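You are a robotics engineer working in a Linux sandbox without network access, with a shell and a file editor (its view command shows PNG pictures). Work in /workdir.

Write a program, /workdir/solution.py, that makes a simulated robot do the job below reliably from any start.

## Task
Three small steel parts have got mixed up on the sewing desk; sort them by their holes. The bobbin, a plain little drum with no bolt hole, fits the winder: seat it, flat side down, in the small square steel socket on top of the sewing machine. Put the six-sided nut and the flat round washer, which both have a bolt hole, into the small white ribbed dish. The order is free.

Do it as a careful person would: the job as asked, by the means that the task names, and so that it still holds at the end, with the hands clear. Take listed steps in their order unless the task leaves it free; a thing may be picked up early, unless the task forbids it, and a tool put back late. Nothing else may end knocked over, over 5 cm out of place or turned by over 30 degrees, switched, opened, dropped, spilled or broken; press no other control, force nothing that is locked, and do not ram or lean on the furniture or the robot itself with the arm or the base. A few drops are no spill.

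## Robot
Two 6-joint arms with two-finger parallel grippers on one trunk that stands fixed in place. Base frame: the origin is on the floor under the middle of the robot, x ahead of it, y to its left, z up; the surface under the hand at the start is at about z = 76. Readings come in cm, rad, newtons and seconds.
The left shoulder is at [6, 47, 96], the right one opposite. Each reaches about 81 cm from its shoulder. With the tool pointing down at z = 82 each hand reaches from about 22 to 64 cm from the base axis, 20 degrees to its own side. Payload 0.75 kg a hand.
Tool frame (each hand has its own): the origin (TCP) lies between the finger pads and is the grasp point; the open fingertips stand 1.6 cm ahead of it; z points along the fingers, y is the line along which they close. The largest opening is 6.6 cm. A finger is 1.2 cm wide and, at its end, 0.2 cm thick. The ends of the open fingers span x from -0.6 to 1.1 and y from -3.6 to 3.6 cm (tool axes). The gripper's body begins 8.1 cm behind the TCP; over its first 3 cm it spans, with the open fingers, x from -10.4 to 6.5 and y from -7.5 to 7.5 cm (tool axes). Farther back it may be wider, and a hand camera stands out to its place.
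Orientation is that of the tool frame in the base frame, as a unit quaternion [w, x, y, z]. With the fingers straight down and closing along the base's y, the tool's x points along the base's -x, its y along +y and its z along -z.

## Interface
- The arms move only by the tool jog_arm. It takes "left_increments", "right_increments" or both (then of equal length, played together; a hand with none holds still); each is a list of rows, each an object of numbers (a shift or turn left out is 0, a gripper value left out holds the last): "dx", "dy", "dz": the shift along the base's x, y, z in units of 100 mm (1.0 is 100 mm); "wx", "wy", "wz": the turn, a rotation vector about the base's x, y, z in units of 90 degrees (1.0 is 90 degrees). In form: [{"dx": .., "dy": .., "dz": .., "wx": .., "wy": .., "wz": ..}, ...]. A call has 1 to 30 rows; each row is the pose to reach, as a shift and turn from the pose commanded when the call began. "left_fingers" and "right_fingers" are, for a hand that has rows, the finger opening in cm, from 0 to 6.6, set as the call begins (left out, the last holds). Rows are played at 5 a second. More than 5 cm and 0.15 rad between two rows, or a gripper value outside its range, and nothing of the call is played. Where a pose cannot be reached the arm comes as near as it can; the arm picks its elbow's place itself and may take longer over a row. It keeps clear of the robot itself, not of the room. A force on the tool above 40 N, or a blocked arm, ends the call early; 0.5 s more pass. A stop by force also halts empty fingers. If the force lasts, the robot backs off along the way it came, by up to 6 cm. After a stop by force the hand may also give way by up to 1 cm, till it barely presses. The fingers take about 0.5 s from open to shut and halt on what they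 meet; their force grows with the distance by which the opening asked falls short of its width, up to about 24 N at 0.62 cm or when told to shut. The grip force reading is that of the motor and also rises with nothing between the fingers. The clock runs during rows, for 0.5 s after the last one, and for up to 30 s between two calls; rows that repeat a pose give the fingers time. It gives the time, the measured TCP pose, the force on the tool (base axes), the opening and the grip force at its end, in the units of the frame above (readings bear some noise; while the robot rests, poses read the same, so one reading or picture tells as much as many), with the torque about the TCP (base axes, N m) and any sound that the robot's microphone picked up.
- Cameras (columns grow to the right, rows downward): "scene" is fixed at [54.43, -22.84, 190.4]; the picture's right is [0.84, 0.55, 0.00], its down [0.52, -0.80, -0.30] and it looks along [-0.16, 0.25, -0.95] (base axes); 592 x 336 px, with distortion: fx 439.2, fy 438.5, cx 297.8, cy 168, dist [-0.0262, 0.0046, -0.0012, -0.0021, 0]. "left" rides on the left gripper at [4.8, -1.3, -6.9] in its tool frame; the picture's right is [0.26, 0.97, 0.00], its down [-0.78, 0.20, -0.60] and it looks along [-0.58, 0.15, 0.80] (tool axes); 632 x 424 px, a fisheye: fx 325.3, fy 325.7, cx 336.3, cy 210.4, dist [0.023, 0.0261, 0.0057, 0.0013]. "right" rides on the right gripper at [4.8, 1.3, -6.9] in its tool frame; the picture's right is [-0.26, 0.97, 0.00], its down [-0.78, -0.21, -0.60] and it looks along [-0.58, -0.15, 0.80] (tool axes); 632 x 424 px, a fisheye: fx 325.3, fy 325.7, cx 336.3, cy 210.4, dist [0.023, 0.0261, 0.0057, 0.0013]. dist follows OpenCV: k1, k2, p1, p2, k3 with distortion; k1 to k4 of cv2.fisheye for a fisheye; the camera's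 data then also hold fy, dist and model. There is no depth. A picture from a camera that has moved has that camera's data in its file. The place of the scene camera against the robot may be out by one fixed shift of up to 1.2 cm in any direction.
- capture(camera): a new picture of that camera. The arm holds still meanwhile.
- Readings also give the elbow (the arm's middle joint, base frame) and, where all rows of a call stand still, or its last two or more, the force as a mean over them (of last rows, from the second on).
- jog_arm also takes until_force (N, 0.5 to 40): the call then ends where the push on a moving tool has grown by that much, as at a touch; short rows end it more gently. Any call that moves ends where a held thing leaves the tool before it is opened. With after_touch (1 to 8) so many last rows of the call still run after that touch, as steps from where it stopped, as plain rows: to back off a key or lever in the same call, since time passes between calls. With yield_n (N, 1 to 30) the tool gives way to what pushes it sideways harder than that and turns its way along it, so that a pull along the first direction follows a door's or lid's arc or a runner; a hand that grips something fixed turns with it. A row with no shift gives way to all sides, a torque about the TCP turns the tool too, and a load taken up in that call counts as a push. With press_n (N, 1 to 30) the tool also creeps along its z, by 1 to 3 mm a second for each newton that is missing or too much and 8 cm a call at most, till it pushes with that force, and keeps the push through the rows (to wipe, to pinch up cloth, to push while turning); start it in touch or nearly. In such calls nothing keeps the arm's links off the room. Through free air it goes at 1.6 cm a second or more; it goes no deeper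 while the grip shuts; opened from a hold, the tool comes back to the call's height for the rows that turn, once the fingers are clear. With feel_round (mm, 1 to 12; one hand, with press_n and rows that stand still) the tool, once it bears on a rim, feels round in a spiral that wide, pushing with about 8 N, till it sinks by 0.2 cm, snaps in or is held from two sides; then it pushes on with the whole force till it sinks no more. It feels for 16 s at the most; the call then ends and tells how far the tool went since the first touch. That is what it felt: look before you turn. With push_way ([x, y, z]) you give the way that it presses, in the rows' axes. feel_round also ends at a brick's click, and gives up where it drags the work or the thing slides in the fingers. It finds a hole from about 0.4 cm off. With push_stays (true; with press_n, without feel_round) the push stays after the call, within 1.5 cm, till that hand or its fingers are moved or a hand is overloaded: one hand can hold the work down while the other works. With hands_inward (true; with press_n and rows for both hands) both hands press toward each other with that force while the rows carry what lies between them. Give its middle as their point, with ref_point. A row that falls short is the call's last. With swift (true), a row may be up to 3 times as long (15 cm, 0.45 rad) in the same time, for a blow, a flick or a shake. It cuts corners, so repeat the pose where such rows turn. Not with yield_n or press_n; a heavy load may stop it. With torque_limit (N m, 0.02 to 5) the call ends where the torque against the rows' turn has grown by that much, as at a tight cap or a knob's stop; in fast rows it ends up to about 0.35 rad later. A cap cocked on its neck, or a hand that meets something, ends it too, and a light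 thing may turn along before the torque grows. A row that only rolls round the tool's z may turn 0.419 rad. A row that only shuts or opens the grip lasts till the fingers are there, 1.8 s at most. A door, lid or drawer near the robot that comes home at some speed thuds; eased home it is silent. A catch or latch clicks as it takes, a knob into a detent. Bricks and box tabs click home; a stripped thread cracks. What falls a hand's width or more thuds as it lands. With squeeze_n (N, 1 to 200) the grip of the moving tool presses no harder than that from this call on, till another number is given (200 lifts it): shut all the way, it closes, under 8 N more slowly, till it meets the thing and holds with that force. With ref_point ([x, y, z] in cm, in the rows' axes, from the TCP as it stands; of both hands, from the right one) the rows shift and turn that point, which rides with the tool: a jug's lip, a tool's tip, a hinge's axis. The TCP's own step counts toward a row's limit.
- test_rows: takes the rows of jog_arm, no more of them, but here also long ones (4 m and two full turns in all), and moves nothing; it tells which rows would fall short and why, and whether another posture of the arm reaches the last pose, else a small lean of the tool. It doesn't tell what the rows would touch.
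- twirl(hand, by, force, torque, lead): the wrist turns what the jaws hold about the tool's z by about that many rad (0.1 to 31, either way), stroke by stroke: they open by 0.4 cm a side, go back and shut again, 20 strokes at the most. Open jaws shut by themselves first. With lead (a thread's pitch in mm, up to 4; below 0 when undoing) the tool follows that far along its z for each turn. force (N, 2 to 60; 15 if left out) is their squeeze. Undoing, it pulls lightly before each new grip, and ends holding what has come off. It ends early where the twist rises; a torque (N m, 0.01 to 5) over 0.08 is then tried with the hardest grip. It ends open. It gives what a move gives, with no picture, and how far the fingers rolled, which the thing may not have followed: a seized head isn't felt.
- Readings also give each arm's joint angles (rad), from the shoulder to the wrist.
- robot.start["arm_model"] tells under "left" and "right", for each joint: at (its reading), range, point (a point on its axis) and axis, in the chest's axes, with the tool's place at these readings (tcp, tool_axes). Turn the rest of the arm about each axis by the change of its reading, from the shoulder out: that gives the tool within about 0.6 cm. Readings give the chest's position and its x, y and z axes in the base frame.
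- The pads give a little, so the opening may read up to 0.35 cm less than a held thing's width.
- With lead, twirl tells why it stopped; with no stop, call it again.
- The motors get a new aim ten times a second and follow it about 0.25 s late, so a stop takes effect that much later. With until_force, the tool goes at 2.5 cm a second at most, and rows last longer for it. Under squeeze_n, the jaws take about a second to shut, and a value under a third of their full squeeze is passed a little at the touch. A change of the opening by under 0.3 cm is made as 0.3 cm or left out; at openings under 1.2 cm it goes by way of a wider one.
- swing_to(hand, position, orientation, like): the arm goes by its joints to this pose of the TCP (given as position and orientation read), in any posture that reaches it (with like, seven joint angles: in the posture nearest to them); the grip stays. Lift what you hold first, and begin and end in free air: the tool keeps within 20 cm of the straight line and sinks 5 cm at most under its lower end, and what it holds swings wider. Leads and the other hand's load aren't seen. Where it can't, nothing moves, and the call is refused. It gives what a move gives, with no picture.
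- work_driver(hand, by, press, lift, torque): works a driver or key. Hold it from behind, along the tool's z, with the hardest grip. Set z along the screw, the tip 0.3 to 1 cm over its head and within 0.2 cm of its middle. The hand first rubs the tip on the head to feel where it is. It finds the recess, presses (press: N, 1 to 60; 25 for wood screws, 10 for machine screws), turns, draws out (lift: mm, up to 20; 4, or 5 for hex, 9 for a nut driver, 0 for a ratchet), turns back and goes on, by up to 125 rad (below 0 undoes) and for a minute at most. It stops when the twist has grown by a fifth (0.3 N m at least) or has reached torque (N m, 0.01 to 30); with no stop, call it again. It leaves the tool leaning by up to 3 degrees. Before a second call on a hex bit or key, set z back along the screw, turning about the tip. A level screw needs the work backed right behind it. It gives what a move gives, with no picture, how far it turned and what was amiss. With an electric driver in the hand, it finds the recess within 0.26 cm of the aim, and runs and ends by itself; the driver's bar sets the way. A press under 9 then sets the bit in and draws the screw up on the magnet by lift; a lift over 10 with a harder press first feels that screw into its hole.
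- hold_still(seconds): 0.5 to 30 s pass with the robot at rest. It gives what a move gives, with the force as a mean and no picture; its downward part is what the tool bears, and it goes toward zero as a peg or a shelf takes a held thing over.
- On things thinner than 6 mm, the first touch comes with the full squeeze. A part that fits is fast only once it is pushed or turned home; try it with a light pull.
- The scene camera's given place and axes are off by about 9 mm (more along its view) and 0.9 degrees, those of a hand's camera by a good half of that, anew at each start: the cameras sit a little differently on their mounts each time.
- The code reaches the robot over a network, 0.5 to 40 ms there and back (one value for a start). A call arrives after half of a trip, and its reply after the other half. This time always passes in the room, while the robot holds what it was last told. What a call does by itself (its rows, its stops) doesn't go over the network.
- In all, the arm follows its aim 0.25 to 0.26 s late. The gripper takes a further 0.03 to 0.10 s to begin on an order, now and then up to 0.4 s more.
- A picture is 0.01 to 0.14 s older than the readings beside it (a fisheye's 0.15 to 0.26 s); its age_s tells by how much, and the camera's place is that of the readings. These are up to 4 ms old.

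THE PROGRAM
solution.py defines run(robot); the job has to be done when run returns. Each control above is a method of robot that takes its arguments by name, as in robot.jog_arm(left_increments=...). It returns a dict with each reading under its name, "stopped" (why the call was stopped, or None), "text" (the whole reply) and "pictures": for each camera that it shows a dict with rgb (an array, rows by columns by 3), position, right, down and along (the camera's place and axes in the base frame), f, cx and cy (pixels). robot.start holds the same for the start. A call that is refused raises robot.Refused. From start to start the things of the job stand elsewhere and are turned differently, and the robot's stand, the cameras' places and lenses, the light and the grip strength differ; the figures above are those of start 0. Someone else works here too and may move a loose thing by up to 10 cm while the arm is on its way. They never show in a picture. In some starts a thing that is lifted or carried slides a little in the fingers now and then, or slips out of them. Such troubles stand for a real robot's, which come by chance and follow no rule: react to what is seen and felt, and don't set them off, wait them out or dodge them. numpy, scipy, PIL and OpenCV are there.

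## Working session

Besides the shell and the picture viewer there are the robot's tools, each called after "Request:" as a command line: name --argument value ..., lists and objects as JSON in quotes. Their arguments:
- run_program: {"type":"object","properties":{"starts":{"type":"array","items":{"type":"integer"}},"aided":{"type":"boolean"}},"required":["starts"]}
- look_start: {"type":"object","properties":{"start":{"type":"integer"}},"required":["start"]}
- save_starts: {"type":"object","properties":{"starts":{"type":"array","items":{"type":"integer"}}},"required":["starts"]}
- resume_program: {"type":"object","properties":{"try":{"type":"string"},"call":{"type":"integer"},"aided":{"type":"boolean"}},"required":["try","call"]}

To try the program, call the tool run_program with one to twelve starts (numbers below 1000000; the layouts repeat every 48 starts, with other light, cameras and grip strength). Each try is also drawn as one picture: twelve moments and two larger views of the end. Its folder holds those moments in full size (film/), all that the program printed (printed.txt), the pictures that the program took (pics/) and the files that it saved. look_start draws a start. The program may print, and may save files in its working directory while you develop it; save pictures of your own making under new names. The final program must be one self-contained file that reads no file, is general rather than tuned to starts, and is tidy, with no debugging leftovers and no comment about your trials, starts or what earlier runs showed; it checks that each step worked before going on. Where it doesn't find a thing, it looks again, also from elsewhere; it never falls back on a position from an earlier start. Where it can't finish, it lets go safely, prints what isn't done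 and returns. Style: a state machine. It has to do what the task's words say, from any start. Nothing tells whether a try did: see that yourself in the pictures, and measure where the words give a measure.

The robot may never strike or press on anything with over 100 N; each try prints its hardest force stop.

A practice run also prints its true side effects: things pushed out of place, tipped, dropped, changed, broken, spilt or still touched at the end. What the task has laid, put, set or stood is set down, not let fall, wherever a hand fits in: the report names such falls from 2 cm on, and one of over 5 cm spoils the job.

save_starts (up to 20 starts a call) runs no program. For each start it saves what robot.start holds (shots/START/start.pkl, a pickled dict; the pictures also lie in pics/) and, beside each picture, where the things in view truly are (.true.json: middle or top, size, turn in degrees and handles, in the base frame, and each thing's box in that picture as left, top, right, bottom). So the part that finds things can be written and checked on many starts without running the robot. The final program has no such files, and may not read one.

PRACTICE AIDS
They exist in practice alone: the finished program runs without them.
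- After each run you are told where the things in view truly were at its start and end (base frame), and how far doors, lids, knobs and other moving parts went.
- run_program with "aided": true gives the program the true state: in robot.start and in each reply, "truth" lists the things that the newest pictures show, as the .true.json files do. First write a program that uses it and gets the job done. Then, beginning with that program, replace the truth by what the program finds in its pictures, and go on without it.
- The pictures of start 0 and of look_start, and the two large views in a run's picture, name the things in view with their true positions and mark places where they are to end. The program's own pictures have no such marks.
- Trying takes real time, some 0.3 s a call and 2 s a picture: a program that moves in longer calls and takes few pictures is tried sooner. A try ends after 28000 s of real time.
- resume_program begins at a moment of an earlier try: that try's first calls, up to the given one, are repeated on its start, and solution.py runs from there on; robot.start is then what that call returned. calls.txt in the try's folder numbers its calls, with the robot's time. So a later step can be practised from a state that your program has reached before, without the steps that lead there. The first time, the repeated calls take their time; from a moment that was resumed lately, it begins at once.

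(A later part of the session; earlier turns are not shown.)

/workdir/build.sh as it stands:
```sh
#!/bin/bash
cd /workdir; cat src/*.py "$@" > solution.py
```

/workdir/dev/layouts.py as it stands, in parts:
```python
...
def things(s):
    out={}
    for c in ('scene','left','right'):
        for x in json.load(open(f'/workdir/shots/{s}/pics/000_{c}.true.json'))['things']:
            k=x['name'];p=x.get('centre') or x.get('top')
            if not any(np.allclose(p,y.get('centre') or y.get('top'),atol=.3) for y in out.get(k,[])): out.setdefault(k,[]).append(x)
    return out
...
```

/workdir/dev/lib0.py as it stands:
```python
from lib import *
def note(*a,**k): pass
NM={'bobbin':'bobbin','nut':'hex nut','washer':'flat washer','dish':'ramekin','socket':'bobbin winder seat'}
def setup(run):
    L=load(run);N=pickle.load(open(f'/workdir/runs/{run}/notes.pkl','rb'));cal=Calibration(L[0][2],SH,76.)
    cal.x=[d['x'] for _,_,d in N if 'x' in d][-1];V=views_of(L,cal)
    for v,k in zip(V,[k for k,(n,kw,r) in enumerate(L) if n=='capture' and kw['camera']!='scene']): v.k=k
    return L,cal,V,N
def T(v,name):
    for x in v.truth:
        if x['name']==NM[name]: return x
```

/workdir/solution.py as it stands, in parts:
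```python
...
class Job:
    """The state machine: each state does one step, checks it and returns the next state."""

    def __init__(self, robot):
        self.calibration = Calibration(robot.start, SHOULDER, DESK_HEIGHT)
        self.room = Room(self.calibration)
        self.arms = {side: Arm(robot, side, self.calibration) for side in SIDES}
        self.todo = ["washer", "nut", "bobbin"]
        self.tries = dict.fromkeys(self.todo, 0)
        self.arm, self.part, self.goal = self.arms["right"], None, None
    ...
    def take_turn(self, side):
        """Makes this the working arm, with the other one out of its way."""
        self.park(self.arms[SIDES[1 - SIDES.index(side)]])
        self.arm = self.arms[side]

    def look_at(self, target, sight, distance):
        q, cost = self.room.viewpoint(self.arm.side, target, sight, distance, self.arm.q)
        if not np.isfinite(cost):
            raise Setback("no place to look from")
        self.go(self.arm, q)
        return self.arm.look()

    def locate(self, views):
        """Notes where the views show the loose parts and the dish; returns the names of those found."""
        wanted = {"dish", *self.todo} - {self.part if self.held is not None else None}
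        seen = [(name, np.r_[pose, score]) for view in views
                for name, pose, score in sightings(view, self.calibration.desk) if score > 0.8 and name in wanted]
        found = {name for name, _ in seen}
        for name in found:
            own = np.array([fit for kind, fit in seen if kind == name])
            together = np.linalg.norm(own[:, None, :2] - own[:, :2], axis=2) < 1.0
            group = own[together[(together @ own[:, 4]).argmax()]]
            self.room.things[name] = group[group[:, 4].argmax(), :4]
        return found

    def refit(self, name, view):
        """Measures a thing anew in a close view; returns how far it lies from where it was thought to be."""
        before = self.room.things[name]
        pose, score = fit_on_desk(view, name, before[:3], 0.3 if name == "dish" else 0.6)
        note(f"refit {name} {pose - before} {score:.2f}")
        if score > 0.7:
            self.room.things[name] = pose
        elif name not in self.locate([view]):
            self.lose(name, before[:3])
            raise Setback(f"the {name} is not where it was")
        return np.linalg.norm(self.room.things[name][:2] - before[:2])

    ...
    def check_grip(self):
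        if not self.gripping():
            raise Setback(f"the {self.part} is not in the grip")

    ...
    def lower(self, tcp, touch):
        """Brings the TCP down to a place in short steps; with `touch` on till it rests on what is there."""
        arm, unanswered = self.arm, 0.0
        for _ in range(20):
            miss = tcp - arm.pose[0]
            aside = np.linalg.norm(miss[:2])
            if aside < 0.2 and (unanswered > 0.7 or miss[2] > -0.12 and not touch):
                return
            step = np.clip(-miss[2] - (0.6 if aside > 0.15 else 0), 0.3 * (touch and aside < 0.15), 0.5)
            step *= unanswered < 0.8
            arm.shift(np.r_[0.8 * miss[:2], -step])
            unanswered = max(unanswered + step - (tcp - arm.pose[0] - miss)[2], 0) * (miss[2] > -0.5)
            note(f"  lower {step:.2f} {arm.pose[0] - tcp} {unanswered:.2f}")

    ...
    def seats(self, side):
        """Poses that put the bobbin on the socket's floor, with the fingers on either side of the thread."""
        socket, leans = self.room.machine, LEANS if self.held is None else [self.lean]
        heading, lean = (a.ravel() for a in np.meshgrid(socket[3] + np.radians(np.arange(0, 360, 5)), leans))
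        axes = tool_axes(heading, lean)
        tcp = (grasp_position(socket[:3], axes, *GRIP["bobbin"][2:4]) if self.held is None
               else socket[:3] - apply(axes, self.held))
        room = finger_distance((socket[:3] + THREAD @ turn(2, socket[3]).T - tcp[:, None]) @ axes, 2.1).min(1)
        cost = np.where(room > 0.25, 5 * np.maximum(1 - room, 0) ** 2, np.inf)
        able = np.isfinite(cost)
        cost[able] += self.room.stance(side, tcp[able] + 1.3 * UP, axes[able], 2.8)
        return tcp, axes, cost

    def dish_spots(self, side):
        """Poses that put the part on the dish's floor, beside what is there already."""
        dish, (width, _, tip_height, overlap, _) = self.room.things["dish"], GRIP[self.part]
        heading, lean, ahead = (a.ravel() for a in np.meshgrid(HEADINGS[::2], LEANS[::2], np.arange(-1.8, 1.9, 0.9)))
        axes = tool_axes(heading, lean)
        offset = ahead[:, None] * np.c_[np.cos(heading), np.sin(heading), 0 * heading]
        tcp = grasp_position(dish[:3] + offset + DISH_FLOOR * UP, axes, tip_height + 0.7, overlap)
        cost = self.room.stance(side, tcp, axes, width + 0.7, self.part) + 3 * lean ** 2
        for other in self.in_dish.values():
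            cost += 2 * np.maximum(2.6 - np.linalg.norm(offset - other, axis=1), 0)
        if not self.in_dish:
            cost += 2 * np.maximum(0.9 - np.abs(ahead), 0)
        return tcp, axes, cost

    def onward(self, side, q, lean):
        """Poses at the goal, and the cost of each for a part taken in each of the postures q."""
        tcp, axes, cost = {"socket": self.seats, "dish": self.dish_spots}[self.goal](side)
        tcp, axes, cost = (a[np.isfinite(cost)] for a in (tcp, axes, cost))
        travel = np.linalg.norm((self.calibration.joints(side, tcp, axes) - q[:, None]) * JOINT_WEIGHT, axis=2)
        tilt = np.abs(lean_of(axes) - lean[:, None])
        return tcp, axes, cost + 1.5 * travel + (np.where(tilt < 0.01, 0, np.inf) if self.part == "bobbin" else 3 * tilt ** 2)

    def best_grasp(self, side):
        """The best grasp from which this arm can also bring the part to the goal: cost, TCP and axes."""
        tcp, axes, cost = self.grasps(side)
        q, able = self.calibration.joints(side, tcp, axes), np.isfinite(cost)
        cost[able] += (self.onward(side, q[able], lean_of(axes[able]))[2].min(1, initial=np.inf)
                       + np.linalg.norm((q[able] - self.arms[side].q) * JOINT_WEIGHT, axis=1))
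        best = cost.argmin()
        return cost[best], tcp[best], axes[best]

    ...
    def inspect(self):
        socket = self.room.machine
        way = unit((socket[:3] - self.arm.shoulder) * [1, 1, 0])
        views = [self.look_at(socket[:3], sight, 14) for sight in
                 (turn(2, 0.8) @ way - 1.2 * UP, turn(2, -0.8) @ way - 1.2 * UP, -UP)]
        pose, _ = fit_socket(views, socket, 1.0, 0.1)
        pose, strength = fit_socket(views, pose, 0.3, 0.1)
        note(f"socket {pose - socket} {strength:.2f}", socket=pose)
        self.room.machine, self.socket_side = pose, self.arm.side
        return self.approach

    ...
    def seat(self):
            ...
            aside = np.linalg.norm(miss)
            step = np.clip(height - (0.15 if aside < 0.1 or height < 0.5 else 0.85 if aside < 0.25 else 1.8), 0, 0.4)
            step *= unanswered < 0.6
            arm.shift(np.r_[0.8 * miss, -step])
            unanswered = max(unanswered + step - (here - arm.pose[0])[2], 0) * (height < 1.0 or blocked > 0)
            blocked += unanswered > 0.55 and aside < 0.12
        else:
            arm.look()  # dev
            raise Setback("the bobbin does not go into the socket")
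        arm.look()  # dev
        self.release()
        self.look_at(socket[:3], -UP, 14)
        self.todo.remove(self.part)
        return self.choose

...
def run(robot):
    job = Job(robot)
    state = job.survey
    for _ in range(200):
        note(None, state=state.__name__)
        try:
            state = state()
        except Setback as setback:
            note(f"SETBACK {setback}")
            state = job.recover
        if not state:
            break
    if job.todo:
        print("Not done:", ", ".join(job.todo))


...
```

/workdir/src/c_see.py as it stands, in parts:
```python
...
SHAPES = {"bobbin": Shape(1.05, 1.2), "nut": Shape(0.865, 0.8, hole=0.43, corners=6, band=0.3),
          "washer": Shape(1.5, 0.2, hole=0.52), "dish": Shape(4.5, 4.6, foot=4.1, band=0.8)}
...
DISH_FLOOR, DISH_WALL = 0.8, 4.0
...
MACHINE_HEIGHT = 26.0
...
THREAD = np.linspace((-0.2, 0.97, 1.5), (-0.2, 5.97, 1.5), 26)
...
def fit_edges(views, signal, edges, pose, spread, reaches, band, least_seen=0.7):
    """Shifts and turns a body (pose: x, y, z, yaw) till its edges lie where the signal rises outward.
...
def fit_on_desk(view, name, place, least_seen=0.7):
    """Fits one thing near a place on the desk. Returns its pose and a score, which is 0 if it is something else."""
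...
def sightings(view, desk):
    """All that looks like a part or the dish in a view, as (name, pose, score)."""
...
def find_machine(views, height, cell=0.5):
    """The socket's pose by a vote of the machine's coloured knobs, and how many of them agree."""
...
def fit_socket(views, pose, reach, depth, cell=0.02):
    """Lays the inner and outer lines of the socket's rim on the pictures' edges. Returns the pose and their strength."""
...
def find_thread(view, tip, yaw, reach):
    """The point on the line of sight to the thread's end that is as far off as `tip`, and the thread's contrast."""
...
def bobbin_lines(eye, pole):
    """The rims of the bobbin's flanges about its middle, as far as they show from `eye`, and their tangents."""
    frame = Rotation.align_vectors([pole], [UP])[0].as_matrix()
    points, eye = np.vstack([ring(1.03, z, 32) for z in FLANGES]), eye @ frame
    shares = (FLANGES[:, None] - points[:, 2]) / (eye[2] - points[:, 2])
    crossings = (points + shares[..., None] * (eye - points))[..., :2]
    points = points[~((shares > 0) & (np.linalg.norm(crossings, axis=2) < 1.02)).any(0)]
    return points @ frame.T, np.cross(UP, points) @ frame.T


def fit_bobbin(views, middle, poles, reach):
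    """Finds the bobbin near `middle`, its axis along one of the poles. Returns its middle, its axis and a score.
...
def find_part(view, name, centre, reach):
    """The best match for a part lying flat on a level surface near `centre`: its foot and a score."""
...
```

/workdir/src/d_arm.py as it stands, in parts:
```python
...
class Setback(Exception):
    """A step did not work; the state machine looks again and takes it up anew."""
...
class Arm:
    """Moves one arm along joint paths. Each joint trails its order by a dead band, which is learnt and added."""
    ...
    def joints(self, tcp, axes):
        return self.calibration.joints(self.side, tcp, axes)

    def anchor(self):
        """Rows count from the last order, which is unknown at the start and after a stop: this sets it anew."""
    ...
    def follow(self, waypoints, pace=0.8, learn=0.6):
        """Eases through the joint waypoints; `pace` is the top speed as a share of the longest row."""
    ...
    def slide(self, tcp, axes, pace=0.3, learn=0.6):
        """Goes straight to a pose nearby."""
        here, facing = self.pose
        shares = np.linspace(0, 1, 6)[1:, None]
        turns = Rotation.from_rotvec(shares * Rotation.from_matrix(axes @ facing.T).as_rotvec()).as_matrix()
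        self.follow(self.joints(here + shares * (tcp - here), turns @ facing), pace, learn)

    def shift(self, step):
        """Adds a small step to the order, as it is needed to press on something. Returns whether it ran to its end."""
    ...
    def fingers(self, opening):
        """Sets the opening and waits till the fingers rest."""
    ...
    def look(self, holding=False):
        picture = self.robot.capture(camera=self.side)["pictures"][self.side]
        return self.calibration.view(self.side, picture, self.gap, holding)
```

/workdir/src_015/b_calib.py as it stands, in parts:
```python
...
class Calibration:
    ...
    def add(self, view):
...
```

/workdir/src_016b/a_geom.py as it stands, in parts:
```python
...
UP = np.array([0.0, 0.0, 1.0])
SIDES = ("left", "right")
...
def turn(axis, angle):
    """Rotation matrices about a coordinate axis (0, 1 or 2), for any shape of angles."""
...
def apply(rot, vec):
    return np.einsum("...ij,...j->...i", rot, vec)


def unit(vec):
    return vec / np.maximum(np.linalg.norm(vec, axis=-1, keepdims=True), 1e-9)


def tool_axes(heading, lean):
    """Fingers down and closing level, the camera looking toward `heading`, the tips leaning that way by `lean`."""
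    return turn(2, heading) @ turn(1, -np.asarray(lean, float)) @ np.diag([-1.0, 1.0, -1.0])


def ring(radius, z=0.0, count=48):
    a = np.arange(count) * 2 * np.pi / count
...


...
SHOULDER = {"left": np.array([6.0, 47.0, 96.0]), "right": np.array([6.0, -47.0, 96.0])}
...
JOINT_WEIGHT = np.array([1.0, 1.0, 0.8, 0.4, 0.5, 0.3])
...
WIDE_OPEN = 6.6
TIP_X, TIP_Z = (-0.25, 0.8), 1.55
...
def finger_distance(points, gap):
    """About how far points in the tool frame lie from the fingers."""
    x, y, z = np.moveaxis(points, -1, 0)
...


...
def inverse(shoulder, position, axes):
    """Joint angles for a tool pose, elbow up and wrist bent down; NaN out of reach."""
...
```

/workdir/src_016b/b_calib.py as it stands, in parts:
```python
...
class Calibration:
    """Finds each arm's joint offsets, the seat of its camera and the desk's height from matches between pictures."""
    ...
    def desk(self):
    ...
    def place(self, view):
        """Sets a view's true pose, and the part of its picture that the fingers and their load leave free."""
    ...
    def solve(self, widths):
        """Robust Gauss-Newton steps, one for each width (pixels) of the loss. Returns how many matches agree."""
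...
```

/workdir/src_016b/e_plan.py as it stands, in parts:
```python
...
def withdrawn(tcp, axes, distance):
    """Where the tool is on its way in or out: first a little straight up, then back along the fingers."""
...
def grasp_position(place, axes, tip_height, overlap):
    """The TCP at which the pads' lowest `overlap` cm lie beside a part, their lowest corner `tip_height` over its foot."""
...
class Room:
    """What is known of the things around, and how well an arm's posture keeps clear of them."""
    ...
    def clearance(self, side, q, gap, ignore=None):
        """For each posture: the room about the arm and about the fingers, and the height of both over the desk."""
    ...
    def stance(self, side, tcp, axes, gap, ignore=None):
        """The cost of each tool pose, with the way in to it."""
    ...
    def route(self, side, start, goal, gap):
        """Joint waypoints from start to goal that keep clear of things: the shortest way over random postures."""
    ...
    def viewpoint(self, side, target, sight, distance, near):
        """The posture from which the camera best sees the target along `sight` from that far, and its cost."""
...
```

```bash
cd /workdir && sed -i 's/ring(1.03, z, 32) for z in FLANGES/ring(1.02, z, 32) for z in FLANGES/; s/axis=2) < 1.02)).any(0)/axis=2) < 1.01)).any(0)/' src/c_see.py && cat > src/f_job.py <<'EOF'


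# ---------------------------------------------------------------- the job

DESK_HEIGHT = 76.0
HOVER = 9.0
MOST_TRIES = 10
GOALS = {"washer": "dish", "nut": "dish", "bobbin": "socket"}
# Views over the desk for the right arm: bearing, distance from the shoulder, height, lean, way of the lean, roll.
SURVEY = ((0, 24, 116, 0, 0, 0), (28, 22, 114, -8, 0, 0), (66, 30, 114, -8, 0, 0), (58, 36, 115, 15, -70, -20),
          (50, 38, 114, 0, 0, 60), (52, 54, 114, 35, 0, 155), (24, 48, 114, 25, 0, 155), (35, 34, 115, 18, 75, 40))
# Per part: width in the grip, opening to come down with, height of the fingertips, overlap of the pads, cost of a lean.
GRIP = {"bobbin": (2.1, 4.0, 0.4, 0.8, 2.0), "nut": (1.9, 3.6, 0.1, 0.55, 4.0), "washer": (3.0, 4.6, 0.0, 0.12, 14.0)}
HEADINGS = np.radians(np.arange(0, 360, 10))
LEANS = np.radians(np.arange(-30, 46, 5))


def survey_posture(side, bearing, distance, height, lean, way, roll):
    mirror = 1 if side == "right" else -1
    bearing, way, roll = np.radians([bearing, way, roll]) * mirror
    axes = turn(2, bearing + way) @ turn(1, -np.radians(lean)) @ turn(2, -way) @ tool_axes(0, 0) @ turn(2, roll)
    tcp = SHOULDER[side] * [1, 1, 0] + turn(2, bearing) @ [distance, 0, height]
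    return inverse(SHOULDER[side], tcp, axes)


def lean_of(axes):
    return np.arcsin(-axes[..., 2, 0])


class Job:
    """The state machine: each state does one step, checks it and returns the next state."""

    def __init__(self, robot):
        self.calibration = Calibration(robot.start, SHOULDER, DESK_HEIGHT)
        self.room = Room(self.calibration)
        self.arms = {side: Arm(robot, side, self.calibration) for side in SIDES}
        self.arm, self.part, self.goal = self.arms["right"], None, None
        self.done, self.tries, self.surveys = set(), dict.fromkeys(GOALS, 0), 0
        self.first_seen, self.last_seen, self.in_dish = {}, {}, {}
        self.rest = None                      # a free place on the desk for the part
        self.tcp = self.axes = None           # the pose that the hand is heading for
        self.held = self.lean = None          # the held part's foot in the tool frame, the hand's lean when it took it
        self.socket_views = []

    # ------------------------------------------------------------ moving and looking

    def go(self, arm, q, pace=0.8):
        arm.follow(self.room.route(arm.side, arm.q, q, arm.gap), pace)

    def park(self, arm):
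        home = survey_posture(arm.side, *SURVEY[0])
        if np.abs(arm.q - home).max() > 0.1:
            self.go(arm, home)

    def take_turn(self, side):
        """Makes this the working arm, with the other one out of its way."""
        self.park(self.arms[SIDES[1 - SIDES.index(side)]])
        self.arm = self.arms[side]

    def look_from(self, q):
        self.go(self.arm, q)
        return self.arm.look(self.held is not None)

    def look_at(self, target, sight, distance):
        q, cost = self.room.viewpoint(self.arm.side, target, sight, distance, self.arm.q)
        if not np.isfinite(cost):
            raise Setback("no place to look from")
        return self.look_from(q)

    def locate(self, views):
        """Notes where the views show the loose parts and the dish; returns the names of those found."""
        wanted = set(SHAPES) - self.done - {self.part if self.held is not None else None}
        seen = [(name, np.r_[pose, score]) for view in views
                for name, pose, score in sightings(view, self.calibration.desk) if score > 0.8 and name in wanted]
        found = {name for name, _ in seen}
        for name in found:
            own = np.array([fit for kind, fit in seen if kind == name])
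            together = np.linalg.norm(own[:, None, :2] - own[:, :2], axis=2) < 1.0
            group = own[together[(together @ own[:, 4]).argmax()]]
            self.room.things[name] = group[group[:, 4].argmax(), :4]
            self.first_seen.setdefault(name, self.room.things[name][:3])
        return found

    def refit(self, name, view):
        """Measures a thing anew in a close view; returns how far it lies from where it was thought to be."""
        before = self.room.things[name]
        pose, score = fit_on_desk(view, name, before[:3], 0.3 if name == "dish" else 0.6)
        note(f"refit {name} {pose - before} {score:.2f}")
        if score > 0.7:
            self.room.things[name] = pose
        elif name not in self.locate([view]):
            self.lose(name, before)
            raise Setback(f"the {name} is not where it was")
        return np.linalg.norm(self.room.things[name][:2] - before[:2])

    def lose(self, name, place):
        self.room.things.pop(name, None)
        self.last_seen[name] = np.r_[place[:2], self.calibration.desk]

    def missing(self):
        return ({self.part if self.held is None else None, self.goal} & set(SHAPES)) - set(self.room.things)

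    def watch(self, socket, first):
        """Measures the socket and the held bobbin in one picture: its foot and its axis in the socket's frame."""
        self.check_grip()
        view, (tcp, axes), rot = self.arm.look(), self.arm.pose, turn(2, socket[3])
        expected = socket[:3] + rot @ THREAD[0]
        tip, contrast = find_thread(view, expected, socket[3], 0.5 if first else 0.12)
        if contrast > 0.08:
            socket[:3] += tip - expected
        upright = tool_axes(0, self.lean)[2]
        poles = axes @ turn(1, np.radians([-4, 0, 4] if first else np.arange(-20, 21, 4))) @ upright
        middle = tcp + axes @ (self.held + 0.6 * upright)
        seen, pole, score = fit_bobbin([view], middle, poles, (0.4, 0.6, 0.3) if first else (0.15, 0.35, 0))
        note(f"  watch c{contrast:.2f} {(tip - expected) @ rot} s{score:.2f} {(seen - middle) @ rot}")
        if score > 0.2:
            self.held, middle = self.held + (seen - middle) @ axes, seen
        return (middle - 0.6 * UP - socket[:3]) @ rot, pole @ rot

    # ------------------------------------------------------------ handling

    def gripping(self):
        return -0.6 < self.arm.gap - GRIP[self.part][0] < 0.35

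    def check_grip(self):
        if not self.gripping():
            raise Setback(f"the {self.part} is not in the grip")

    def withdraw(self, distance):
        tcp, axes = self.arm.pose
        self.arm.slide(withdrawn(tcp, axes, 1.2), axes, learn=0)
        self.arm.slide(withdrawn(tcp, axes, distance), axes, 0.5)

    def lower(self, tcp, touch):
        """Brings the TCP down to a place in short steps; with `touch` on till it rests on what is there."""
        arm, unanswered, lightest = self.arm, 0.0, np.inf
        for _ in range(20):
            miss, lightest = tcp - arm.pose[0], min(lightest, arm.force[2])
            aside = np.linalg.norm(miss[:2])
            bearing = unanswered > 0.7 or unanswered > 0.1 and arm.force[2] > lightest + 6
            if aside < 0.2 and (bearing or miss[2] > -0.12 and not touch):
                return
            step = np.clip(-miss[2] - 0.6 * (aside > 0.15), 0.2 * (touch and aside < 0.2), 0.5) * (not bearing)
            arm.shift(np.r_[0.8 * miss[:2], -step])
            unanswered = max(unanswered + step - (tcp - arm.pose[0] - miss)[2], 0) * (miss[2] > -0.5)
            note(f"  lower {step:.2f} {arm.pose[0] - tcp} {unanswered:.2f} F{arm.force[2]:.0f}")

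    def take(self, foot, axes):
        """Comes down on the part that stands at `foot` and shuts the fingers on it."""
        tcp = grasp_position(foot, axes, *GRIP[self.part][2:4])
        self.arm.slide(tcp + 1.2 * UP, axes)
        self.lower(tcp, self.part == "washer")
        note(f"down {self.arm.pose[0] - tcp} lean {np.degrees(lean_of(axes)):.0f}")
        self.arm.fingers(0)
        note(f"gap {self.arm.gap} {self.arm.pose[0] - tcp}")
        here, facing = self.arm.pose
        self.held, self.lean = (foot - here) @ facing * [1, 0, 1], lean_of(facing)
        note(None, held=self.held)
        self.lose(self.part, foot)
        self.check_grip()

    def release(self):
        self.check_grip()
        self.arm.fingers(GRIP[self.part][0] + 0.7)
        self.held = None
        self.lose(self.part, self.arm.pose[0])
        self.withdraw(HOVER)
        self.arm.fingers(WIDE_OPEN)

    # ------------------------------------------------------------ choosing poses

    def grasps(self, side, foot):
        """Poses with the fingers about the part when it stands at `foot`: TCP, axes and cost."""
        _, opening, tip_height, overlap, lean_cost = GRIP[self.part]
        heading, lean = (a.ravel() for a in np.meshgrid(HEADINGS, LEANS))
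        axes = tool_axes(heading, lean)
        tcp = grasp_position(foot, axes, tip_height, overlap)
        return tcp, axes, self.room.stance(side, tcp, axes, opening, self.part) + lean_cost * lean ** 2

    def desk_spots(self, side):
        return self.grasps(side, self.rest + 0.3 * UP)

    def dish_spots(self, side):
        """Poses that put the part on the dish's floor, beside what is there already."""
        dish, (width, _, tip_height, overlap, _) = self.room.things["dish"], GRIP[self.part]
        heading, lean, ahead = (a.ravel() for a in np.meshgrid(HEADINGS[::2], LEANS[::2], np.arange(-1.8, 1.9, 0.9)))
        axes = tool_axes(heading, lean)
        offset = ahead[:, None] * np.c_[np.cos(heading), np.sin(heading), 0 * heading]
        tcp = grasp_position(dish[:3] + offset + DISH_FLOOR * UP, axes, tip_height + 0.7, overlap)
        cost = self.room.stance(side, tcp, axes, width + 0.7, self.part) + 3 * lean ** 2
        for other in self.in_dish.values():
            cost += 2 * np.maximum(2.6 - np.linalg.norm(offset - other, axis=1), 0)
        if not self.in_dish:
            cost += 2 * np.maximum(0.9 - np.abs(ahead), 0)
        return tcp, axes, cost

    def seats(self, side):
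        """Poses that put the bobbin on the socket's floor, with the fingers on either side of the thread."""
        socket, leans = self.room.machine, LEANS if self.held is None else [self.lean]
        heading, lean = (a.ravel() for a in np.meshgrid(socket[3] + np.radians(np.arange(0, 360, 5)), leans))
        axes = tool_axes(heading, lean)
        tcp = (grasp_position(socket[:3], axes, *GRIP["bobbin"][2:4]) if self.held is None
               else socket[:3] - apply(axes, self.held))
        room = finger_distance((socket[:3] + THREAD[1:] @ turn(2, socket[3]).T - tcp[:, None]) @ axes, 2.1).min(1)
        cost = np.where(room > 0.25, 5 * np.maximum(1 - room, 0) ** 2, np.inf)
        able = np.isfinite(cost)
        cost[able] += self.room.stance(side, tcp[able] + 1.3 * UP, axes[able], 2.8)
        return tcp, axes, cost

    def onward(self, side, q, lean):
        """Poses at the goal, and the cost of each for a part taken in each of the postures q."""
        tcp, axes, cost = {"desk": self.desk_spots, "dish": self.dish_spots, "socket": self.seats}[self.goal](side)
        tcp, axes, cost = (a[np.isfinite(cost)] for a in (tcp, axes, cost))
        travel = np.linalg.norm((self.calibration.joints(side, tcp, axes) - q[:, None]) * JOINT_WEIGHT, axis=2)
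        tilt = np.abs(lean_of(axes) - lean[:, None])
        tilt_cost = np.where(tilt < 0.06, 0, np.inf) if self.part == "bobbin" else 3 * tilt ** 2
        return tcp, axes, cost + 1.5 * travel + tilt_cost

    def best_grasp(self, side):
        """The best grasp from which this arm can also bring the part to the goal: cost, TCP and axes."""
        tcp, axes, cost = self.grasps(side, self.room.things[self.part][:3])
        q, able = self.calibration.joints(side, tcp, axes), np.isfinite(cost)
        cost[able] += (self.onward(side, q[able], lean_of(axes[able]))[2].min(1, initial=np.inf)
                       + np.linalg.norm((q[able] - self.arms[side].q) * JOINT_WEIGHT, axis=1))
        best = cost.argmin()
        return cost[best], tcp[best], axes[best]

    # ------------------------------------------------------------ states

    def survey(self):
        """Looks over the desk with both hands' cameras, calibrates them and finds the things."""
        swivel = np.array([0, 0, 0, 0, 0, -25]) * self.surveys
        self.surveys += 1
        for side, arm in self.arms.items():
            arm.anchor()
            for station in SURVEY:
                arm.follow([survey_posture(side, *station + swivel)])
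                self.calibration.add(arm.look())
            arm.follow([survey_posture(side, *SURVEY[0])])
        agreed = self.calibration.solve(np.r_[np.geomspace(30, 0.7, 16), [0.7] * 3])
        machine, votes = find_machine(self.calibration.views, self.calibration.desk + MACHINE_HEIGHT)
        note(f"agreed {agreed} votes {votes:.1f} machine {machine}")
        if agreed < 150 or votes < 2.5:
            return self.survey if self.surveys < 3 else None
        self.room.machine = machine
        self.locate(self.calibration.views)
        note(f"found {list(self.room.things)}", x=self.calibration.x, machine=machine, things=dict(self.room.things))
        return self.choose

    def choose(self):
        """Picks the next part and the arm for it; if no arm can take it to its goal, it is moved on the desk first."""
        left = [part for part in GOALS if part not in self.done and self.tries[part] < MOST_TRIES]
        if not left:
            return self.finish
        self.part, self.goal = left[0], GOALS[left[0]]
        self.tries[self.part] += 1
        if self.missing():
            return self.search
        for self.goal, self.rest in ((self.goal, self.room.things[self.part][:3]), ("desk", self.first_seen[self.part])):
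            costs = {side: self.best_grasp(side)[0] for side in SIDES}
            note(f"{self.part} to {self.goal} {np.array(list(costs.values()))}")
            if np.isfinite(min(costs.values())):
                self.take_turn(min(costs, key=costs.get))
                inspected = any(view.side == self.arm.side for view in self.socket_views)
                return self.inspect if self.goal == "socket" and not inspected else self.approach
        self.tries[self.part] = MOST_TRIES
        return self.choose

    def search(self):
        """Looks for a missing thing: about where it was last, then all over the desk."""
        name, onward = min(self.missing()), self.choose if self.held is None else self.carry
        if name in self.last_seen:
            for offset in np.vstack([np.zeros(3), ring(10, count=5)]):
                q, cost = self.room.viewpoint(self.arm.side, self.last_seen[name] + offset, -UP, 28, self.arm.q)
                if np.isfinite(cost) and name in self.locate([self.look_from(q)]):
                    return onward
        for side in SIDES if self.held is None else [self.arm.side]:
            self.take_turn(side)
            for station in SURVEY:
                if name in self.locate([self.look_from(survey_posture(side, *station))]):
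                    return onward
        self.tries[self.part] += MOST_TRIES // 2
        if self.held is not None:
            self.goal = "desk"
        return onward

    def inspect(self):
        """Measures the socket from three sides."""
        socket = self.room.machine
        way = unit((socket[:3] - self.arm.shoulder) * [1, 1, 0])
        views = [self.look_at(socket[:3], sight, 14) for sight in
                 (turn(2, 0.8) @ way - 1.2 * UP, turn(2, -0.8) @ way - 1.2 * UP, -UP)]
        pose, _ = fit_socket(views, socket, 1.0, 0.1)
        pose, strength = fit_socket(views, pose, 0.3, 0.1)
        note(f"socket {pose - socket} {strength:.2f}", socket=pose)
        if strength < 0.5:
            raise Setback("the socket does not show")
        self.room.machine, self.socket_views = pose, views
        return self.approach

    def approach(self):
        """Comes near the part in two steps and measures it after each."""
        arm, views = self.arm, []
        if self.goal == "socket":
            views.append(self.look_at(self.room.things[self.part][:3], -UP, 17))
            if self.refit(self.part, views[-1]) > 3:
                return self.choose
        arm.fingers(GRIP[self.part][1])
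        for distance, pace in ((HOVER, 0.8), (4.0, 0.4)):
            cost, tcp, self.axes = self.best_grasp(arm.side)
            if not np.isfinite(cost):
                return self.choose
            self.go(arm, arm.joints(withdrawn(tcp, self.axes, distance), self.axes), pace)
            views.append(arm.look())
            if self.refit(self.part, views[-1]) > 1.0:
                return self.choose
        if self.goal == "socket":
            shape = SHAPES[self.part]
            self.room.things[self.part] = fit_edges(views, "warmth", shape.silhouette, self.room.things[self.part],
                                                    (1, 1, 0.1, 1e-3), (0.4, 0.2, 0.15), shape.band)[0]
        return self.grasp

    def grasp(self):
        self.take(self.room.things[self.part][:3], self.axes)
        return self.carry

    def carry(self):
        """Lifts the part and brings it over its goal in one move."""
        arm = self.arm
        tcp, axes, cost = self.onward(arm.side, arm.q[None], np.array([self.lean]))
        if not np.isfinite(cost).any():
            self.goal = "desk"
            raise Setback("the goal is out of reach")
        self.tcp, self.axes = tcp[cost.argmin()], axes[cost.argmin()]
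        here, facing = arm.pose
        low = np.clip(self.calibration.desk + HOVER + TIP_Z - here[2], 0, HOVER)
        out = [arm.joints(withdrawn(here, facing, share * low), facing) for share in (0.13, 0.4, 0.7, 1)]
        into = [arm.joints(withdrawn(self.tcp, self.axes, distance), self.axes)
                for distance in ((HOVER, 6.0, 4.0) if self.goal == "socket" else (6.0, 4.6))]
        arm.follow([*out, *self.room.route(arm.side, out[-1], into[0], arm.gap), *into[1:]])
        self.check_grip()
        return {"desk": self.put_down, "dish": self.deliver, "socket": self.seat}[self.goal]

    def put_down(self):
        self.arm.slide(self.tcp, self.axes)
        self.release()
        return self.choose

    def deliver(self):
        before = self.room.things["dish"]
        if self.refit("dish", self.arm.look(holding=True)) > 1.0:
            return self.carry
        self.arm.slide(self.tcp + self.room.things["dish"][:3] - before[:3], self.axes, 0.4)
        note(f"at {self.arm.pose[0] - self.tcp} lean {np.degrees(lean_of(self.axes)):.0f}")
        self.release()
        return self.check_dish

    def check_dish(self):
        """Looks into the dish for all that should lie there; what does not is still to do."""
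        if "dish" not in self.room.things:
            return self.choose
        wanted, self.in_dish = {self.part, *self.in_dish}, {}
        for slant in np.vstack([np.zeros(3), ring(0.3, count=3)]):
            view = self.look_at(self.room.things["dish"][:3] + DISH_FLOOR * UP, slant - UP, 18)
            self.refit("dish", view)
            floor = self.room.things["dish"][:3] + DISH_FLOOR * UP
            for part in wanted - set(self.in_dish):
                foot, score = find_part(view, part, floor, DISH_WALL - SHAPES[part].radius)
                note(f"in dish {part} {foot - floor} {score:.2f}")
                if score > 0.4:
                    self.in_dish[part] = foot - floor
            self.done = (self.done - wanted) | set(self.in_dish)
            if wanted <= self.done | self.locate([view]):
                break
        return self.choose

    def seat(self):
        """Lowers the bobbin into the socket in short steps, clear of the thread; where it is held up, it feels about."""
        arm, socket = self.arm, self.room.machine.copy()
        rot, feelers = turn(2, socket[3]), np.vstack([np.zeros(3), ring(0.2, count=4), ring(0.35, count=8)])
        foot, _ = self.watch(socket, True)
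        arm.slide(arm.pose[0] + rot @ ([0, -0.3, 2.1] - foot), self.axes)
        unanswered, pressed = 0.0, 0
        for _ in range(45):
            foot, pole = self.watch(socket, False)
            height, tilt = foot[2], np.linalg.norm(pole[:2])
            note(f"  insert {foot} {pole[:2]} {unanswered:.2f} {pressed} F{np.linalg.norm(arm.force):.0f}")
            if height + tilt < min(0.3 + 0.03 * pressed, 0.5):
                self.release()
                return self.check_socket
            aim = [0, -0.3 if height > 1.35 else -0.09, 0] + feelers[pressed // 4] + 0.7 * pole * (tilt > 0.1)
            miss = (aim - foot) * [1, 1, 0]
            aside = np.linalg.norm(miss)
            lowest = 0.0 if aside < 0.1 or height < 0.5 else 0.85 if aside < 0.25 else 1.8
            step, before = np.clip(height - lowest, 0, 0.4) * (unanswered < 0.55), arm.pose[0]
            if not arm.shift(rot @ (0.8 * miss) - step * UP):
                unanswered = step = 0.0
            unanswered = max(unanswered + step - (before - arm.pose[0])[2], 0) * (height < 1.0 or pressed > 0)
            pressed += unanswered >= 0.55
        raise Setback("the bobbin does not go into the socket")

    def check_socket(self):
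        """Looks whether the bobbin stands on the socket's floor; one that sits on the rim or beside it is taken again."""
        socket = self.room.machine[:3]
        views = [self.look_from(view.q) for view in self.socket_views[::-1]]
        foot, score = find_part(views[0], "bobbin", socket, 4.0)
        note(f"on machine {foot - socket} {score:.2f}")
        if score < 0.42:
            return self.choose
        poles = unit(UP + np.vstack([np.zeros(3), ring(0.3, count=8)]))
        middle, pole, score = fit_bobbin(views, foot + 0.8 * UP, poles, (0.3, 0.3, 0.45))
        foot = middle - 0.6 * UP
        note(f"seated {foot - socket} {pole} {score:.2f}")
        if np.linalg.norm((foot - socket)[:2]) < 0.5 and foot[2] - socket[2] < 0.2:
            self.done.add("bobbin")
            return self.choose
        self.tries["bobbin"] += 1
        if self.tries["bobbin"] > MOST_TRIES:
            return self.choose
        self.arm.fingers(3.2)
        tcp = grasp_position(foot, self.axes, *GRIP["bobbin"][2:4])
        self.go(self.arm, self.arm.joints(withdrawn(tcp, self.axes, HOVER), self.axes))
        self.arm.slide(withdrawn(tcp, self.axes, 2.0), self.axes)
        self.take(foot, self.axes)
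        self.withdraw(4.0)
        return self.carry

    def recover(self):
        """After a setback: gets the hand clear, then goes on from what it holds."""
        arm = self.arm
        if self.room.machine is None:
            return self.survey if self.surveys < 3 else None
        dropped = self.held is not None and not self.gripping()
        if dropped:
            self.held = None
            self.lose(self.part, arm.pose[0])
        if self.held is None and arm.gap < 3:
            arm.fingers(3)
        _, room, _, height = self.room.clearance(arm.side, arm.q[None], arm.gap)[:, 0]
        if min(room, height) < 3:
            self.withdraw(6.0)
        if self.held is None:
            arm.fingers(WIDE_OPEN)
            at_goal = dropped and height > 1.0
            return {"dish": self.check_dish, "socket": self.check_socket}.get(at_goal and self.goal, self.choose)
        self.tries[self.part] += 1
        if self.tries[self.part] > MOST_TRIES:
            self.goal = "desk"
        return self.search if self.missing() else self.carry

    def finish(self):
        for arm in self.arms.values():
            self.park(arm)


def run(robot):
    job = Job(robot)
    state = job.survey
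    for _ in range(250):
        note(None, state=state.__name__)
        try:
            state = state()
        except Setback as setback:
            note(f"SETBACK {setback}")
            state = job.recover
        if not state:
            break
    for part, goal in GOALS.items():
        if part not in job.done:
            print(f"Not done: the {part} is not in the {goal}.")
EOF
./build.sh dev/rec.py && python -c "import solution" && cd dev && cat > t31.py <<'EOF'
from lib0 import *
for s in (0,1,5,7,15,39,40):
    run='016_start%d'%s
    L,cal,V,N=setup(run);k0,so=[(k,x['socket']) for k,_,x in N if 'socket' in x][-1];v=V[-1];t=time.time()
    I=[v for v in V if v.k<=k0][-1]
    print(s,[( (lambda r:(r[0]-so[:3],round(float(r[1]),2)))(find_part(w,'bobbin',so[:3],4.0))) for w in (I,v)],time.time()-t)
EOF
python t31.py
```

```text
0 [(array([0.24, 0.36, 0.  ]), 0.26), (array([ 0.  , -0.18,  0.  ]), 0.63)] 0.196058988571167
1 [(array([0.48, 0.36, 0.  ]), 0.29), (array([-0.12,  0.  ,  0.  ]), 0.66)] 0.19274115562438965
5 [(array([0.24, 0.  , 0.  ]), 0.25), (array([-0.06,  0.  ,  0.  ]), 0.7)] 0.17281675338745117
7 [(array([ 0.18, -0.06,  0.  ]), 0.24), (array([-0.06, -0.06,  0.  ]), 0.71)] 0.1772770881652832
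15 [(array([-0.36, -0.06,  0.  ]), 0.25), (array([0., 0., 0.]), 0.59)] 0.16565966606140137
39 [(array([-0.3 ,  0.66,  0.  ]), 0.29), (array([ 0.  , -0.06,  0.  ]), 0.6)] 0.16440963745117188
40 [(array([ 0.  , -0.36,  0.  ]), 0.3), (array([-0.18, -0.12,  0.  ]), 0.73)] 0.15373706817626953
```

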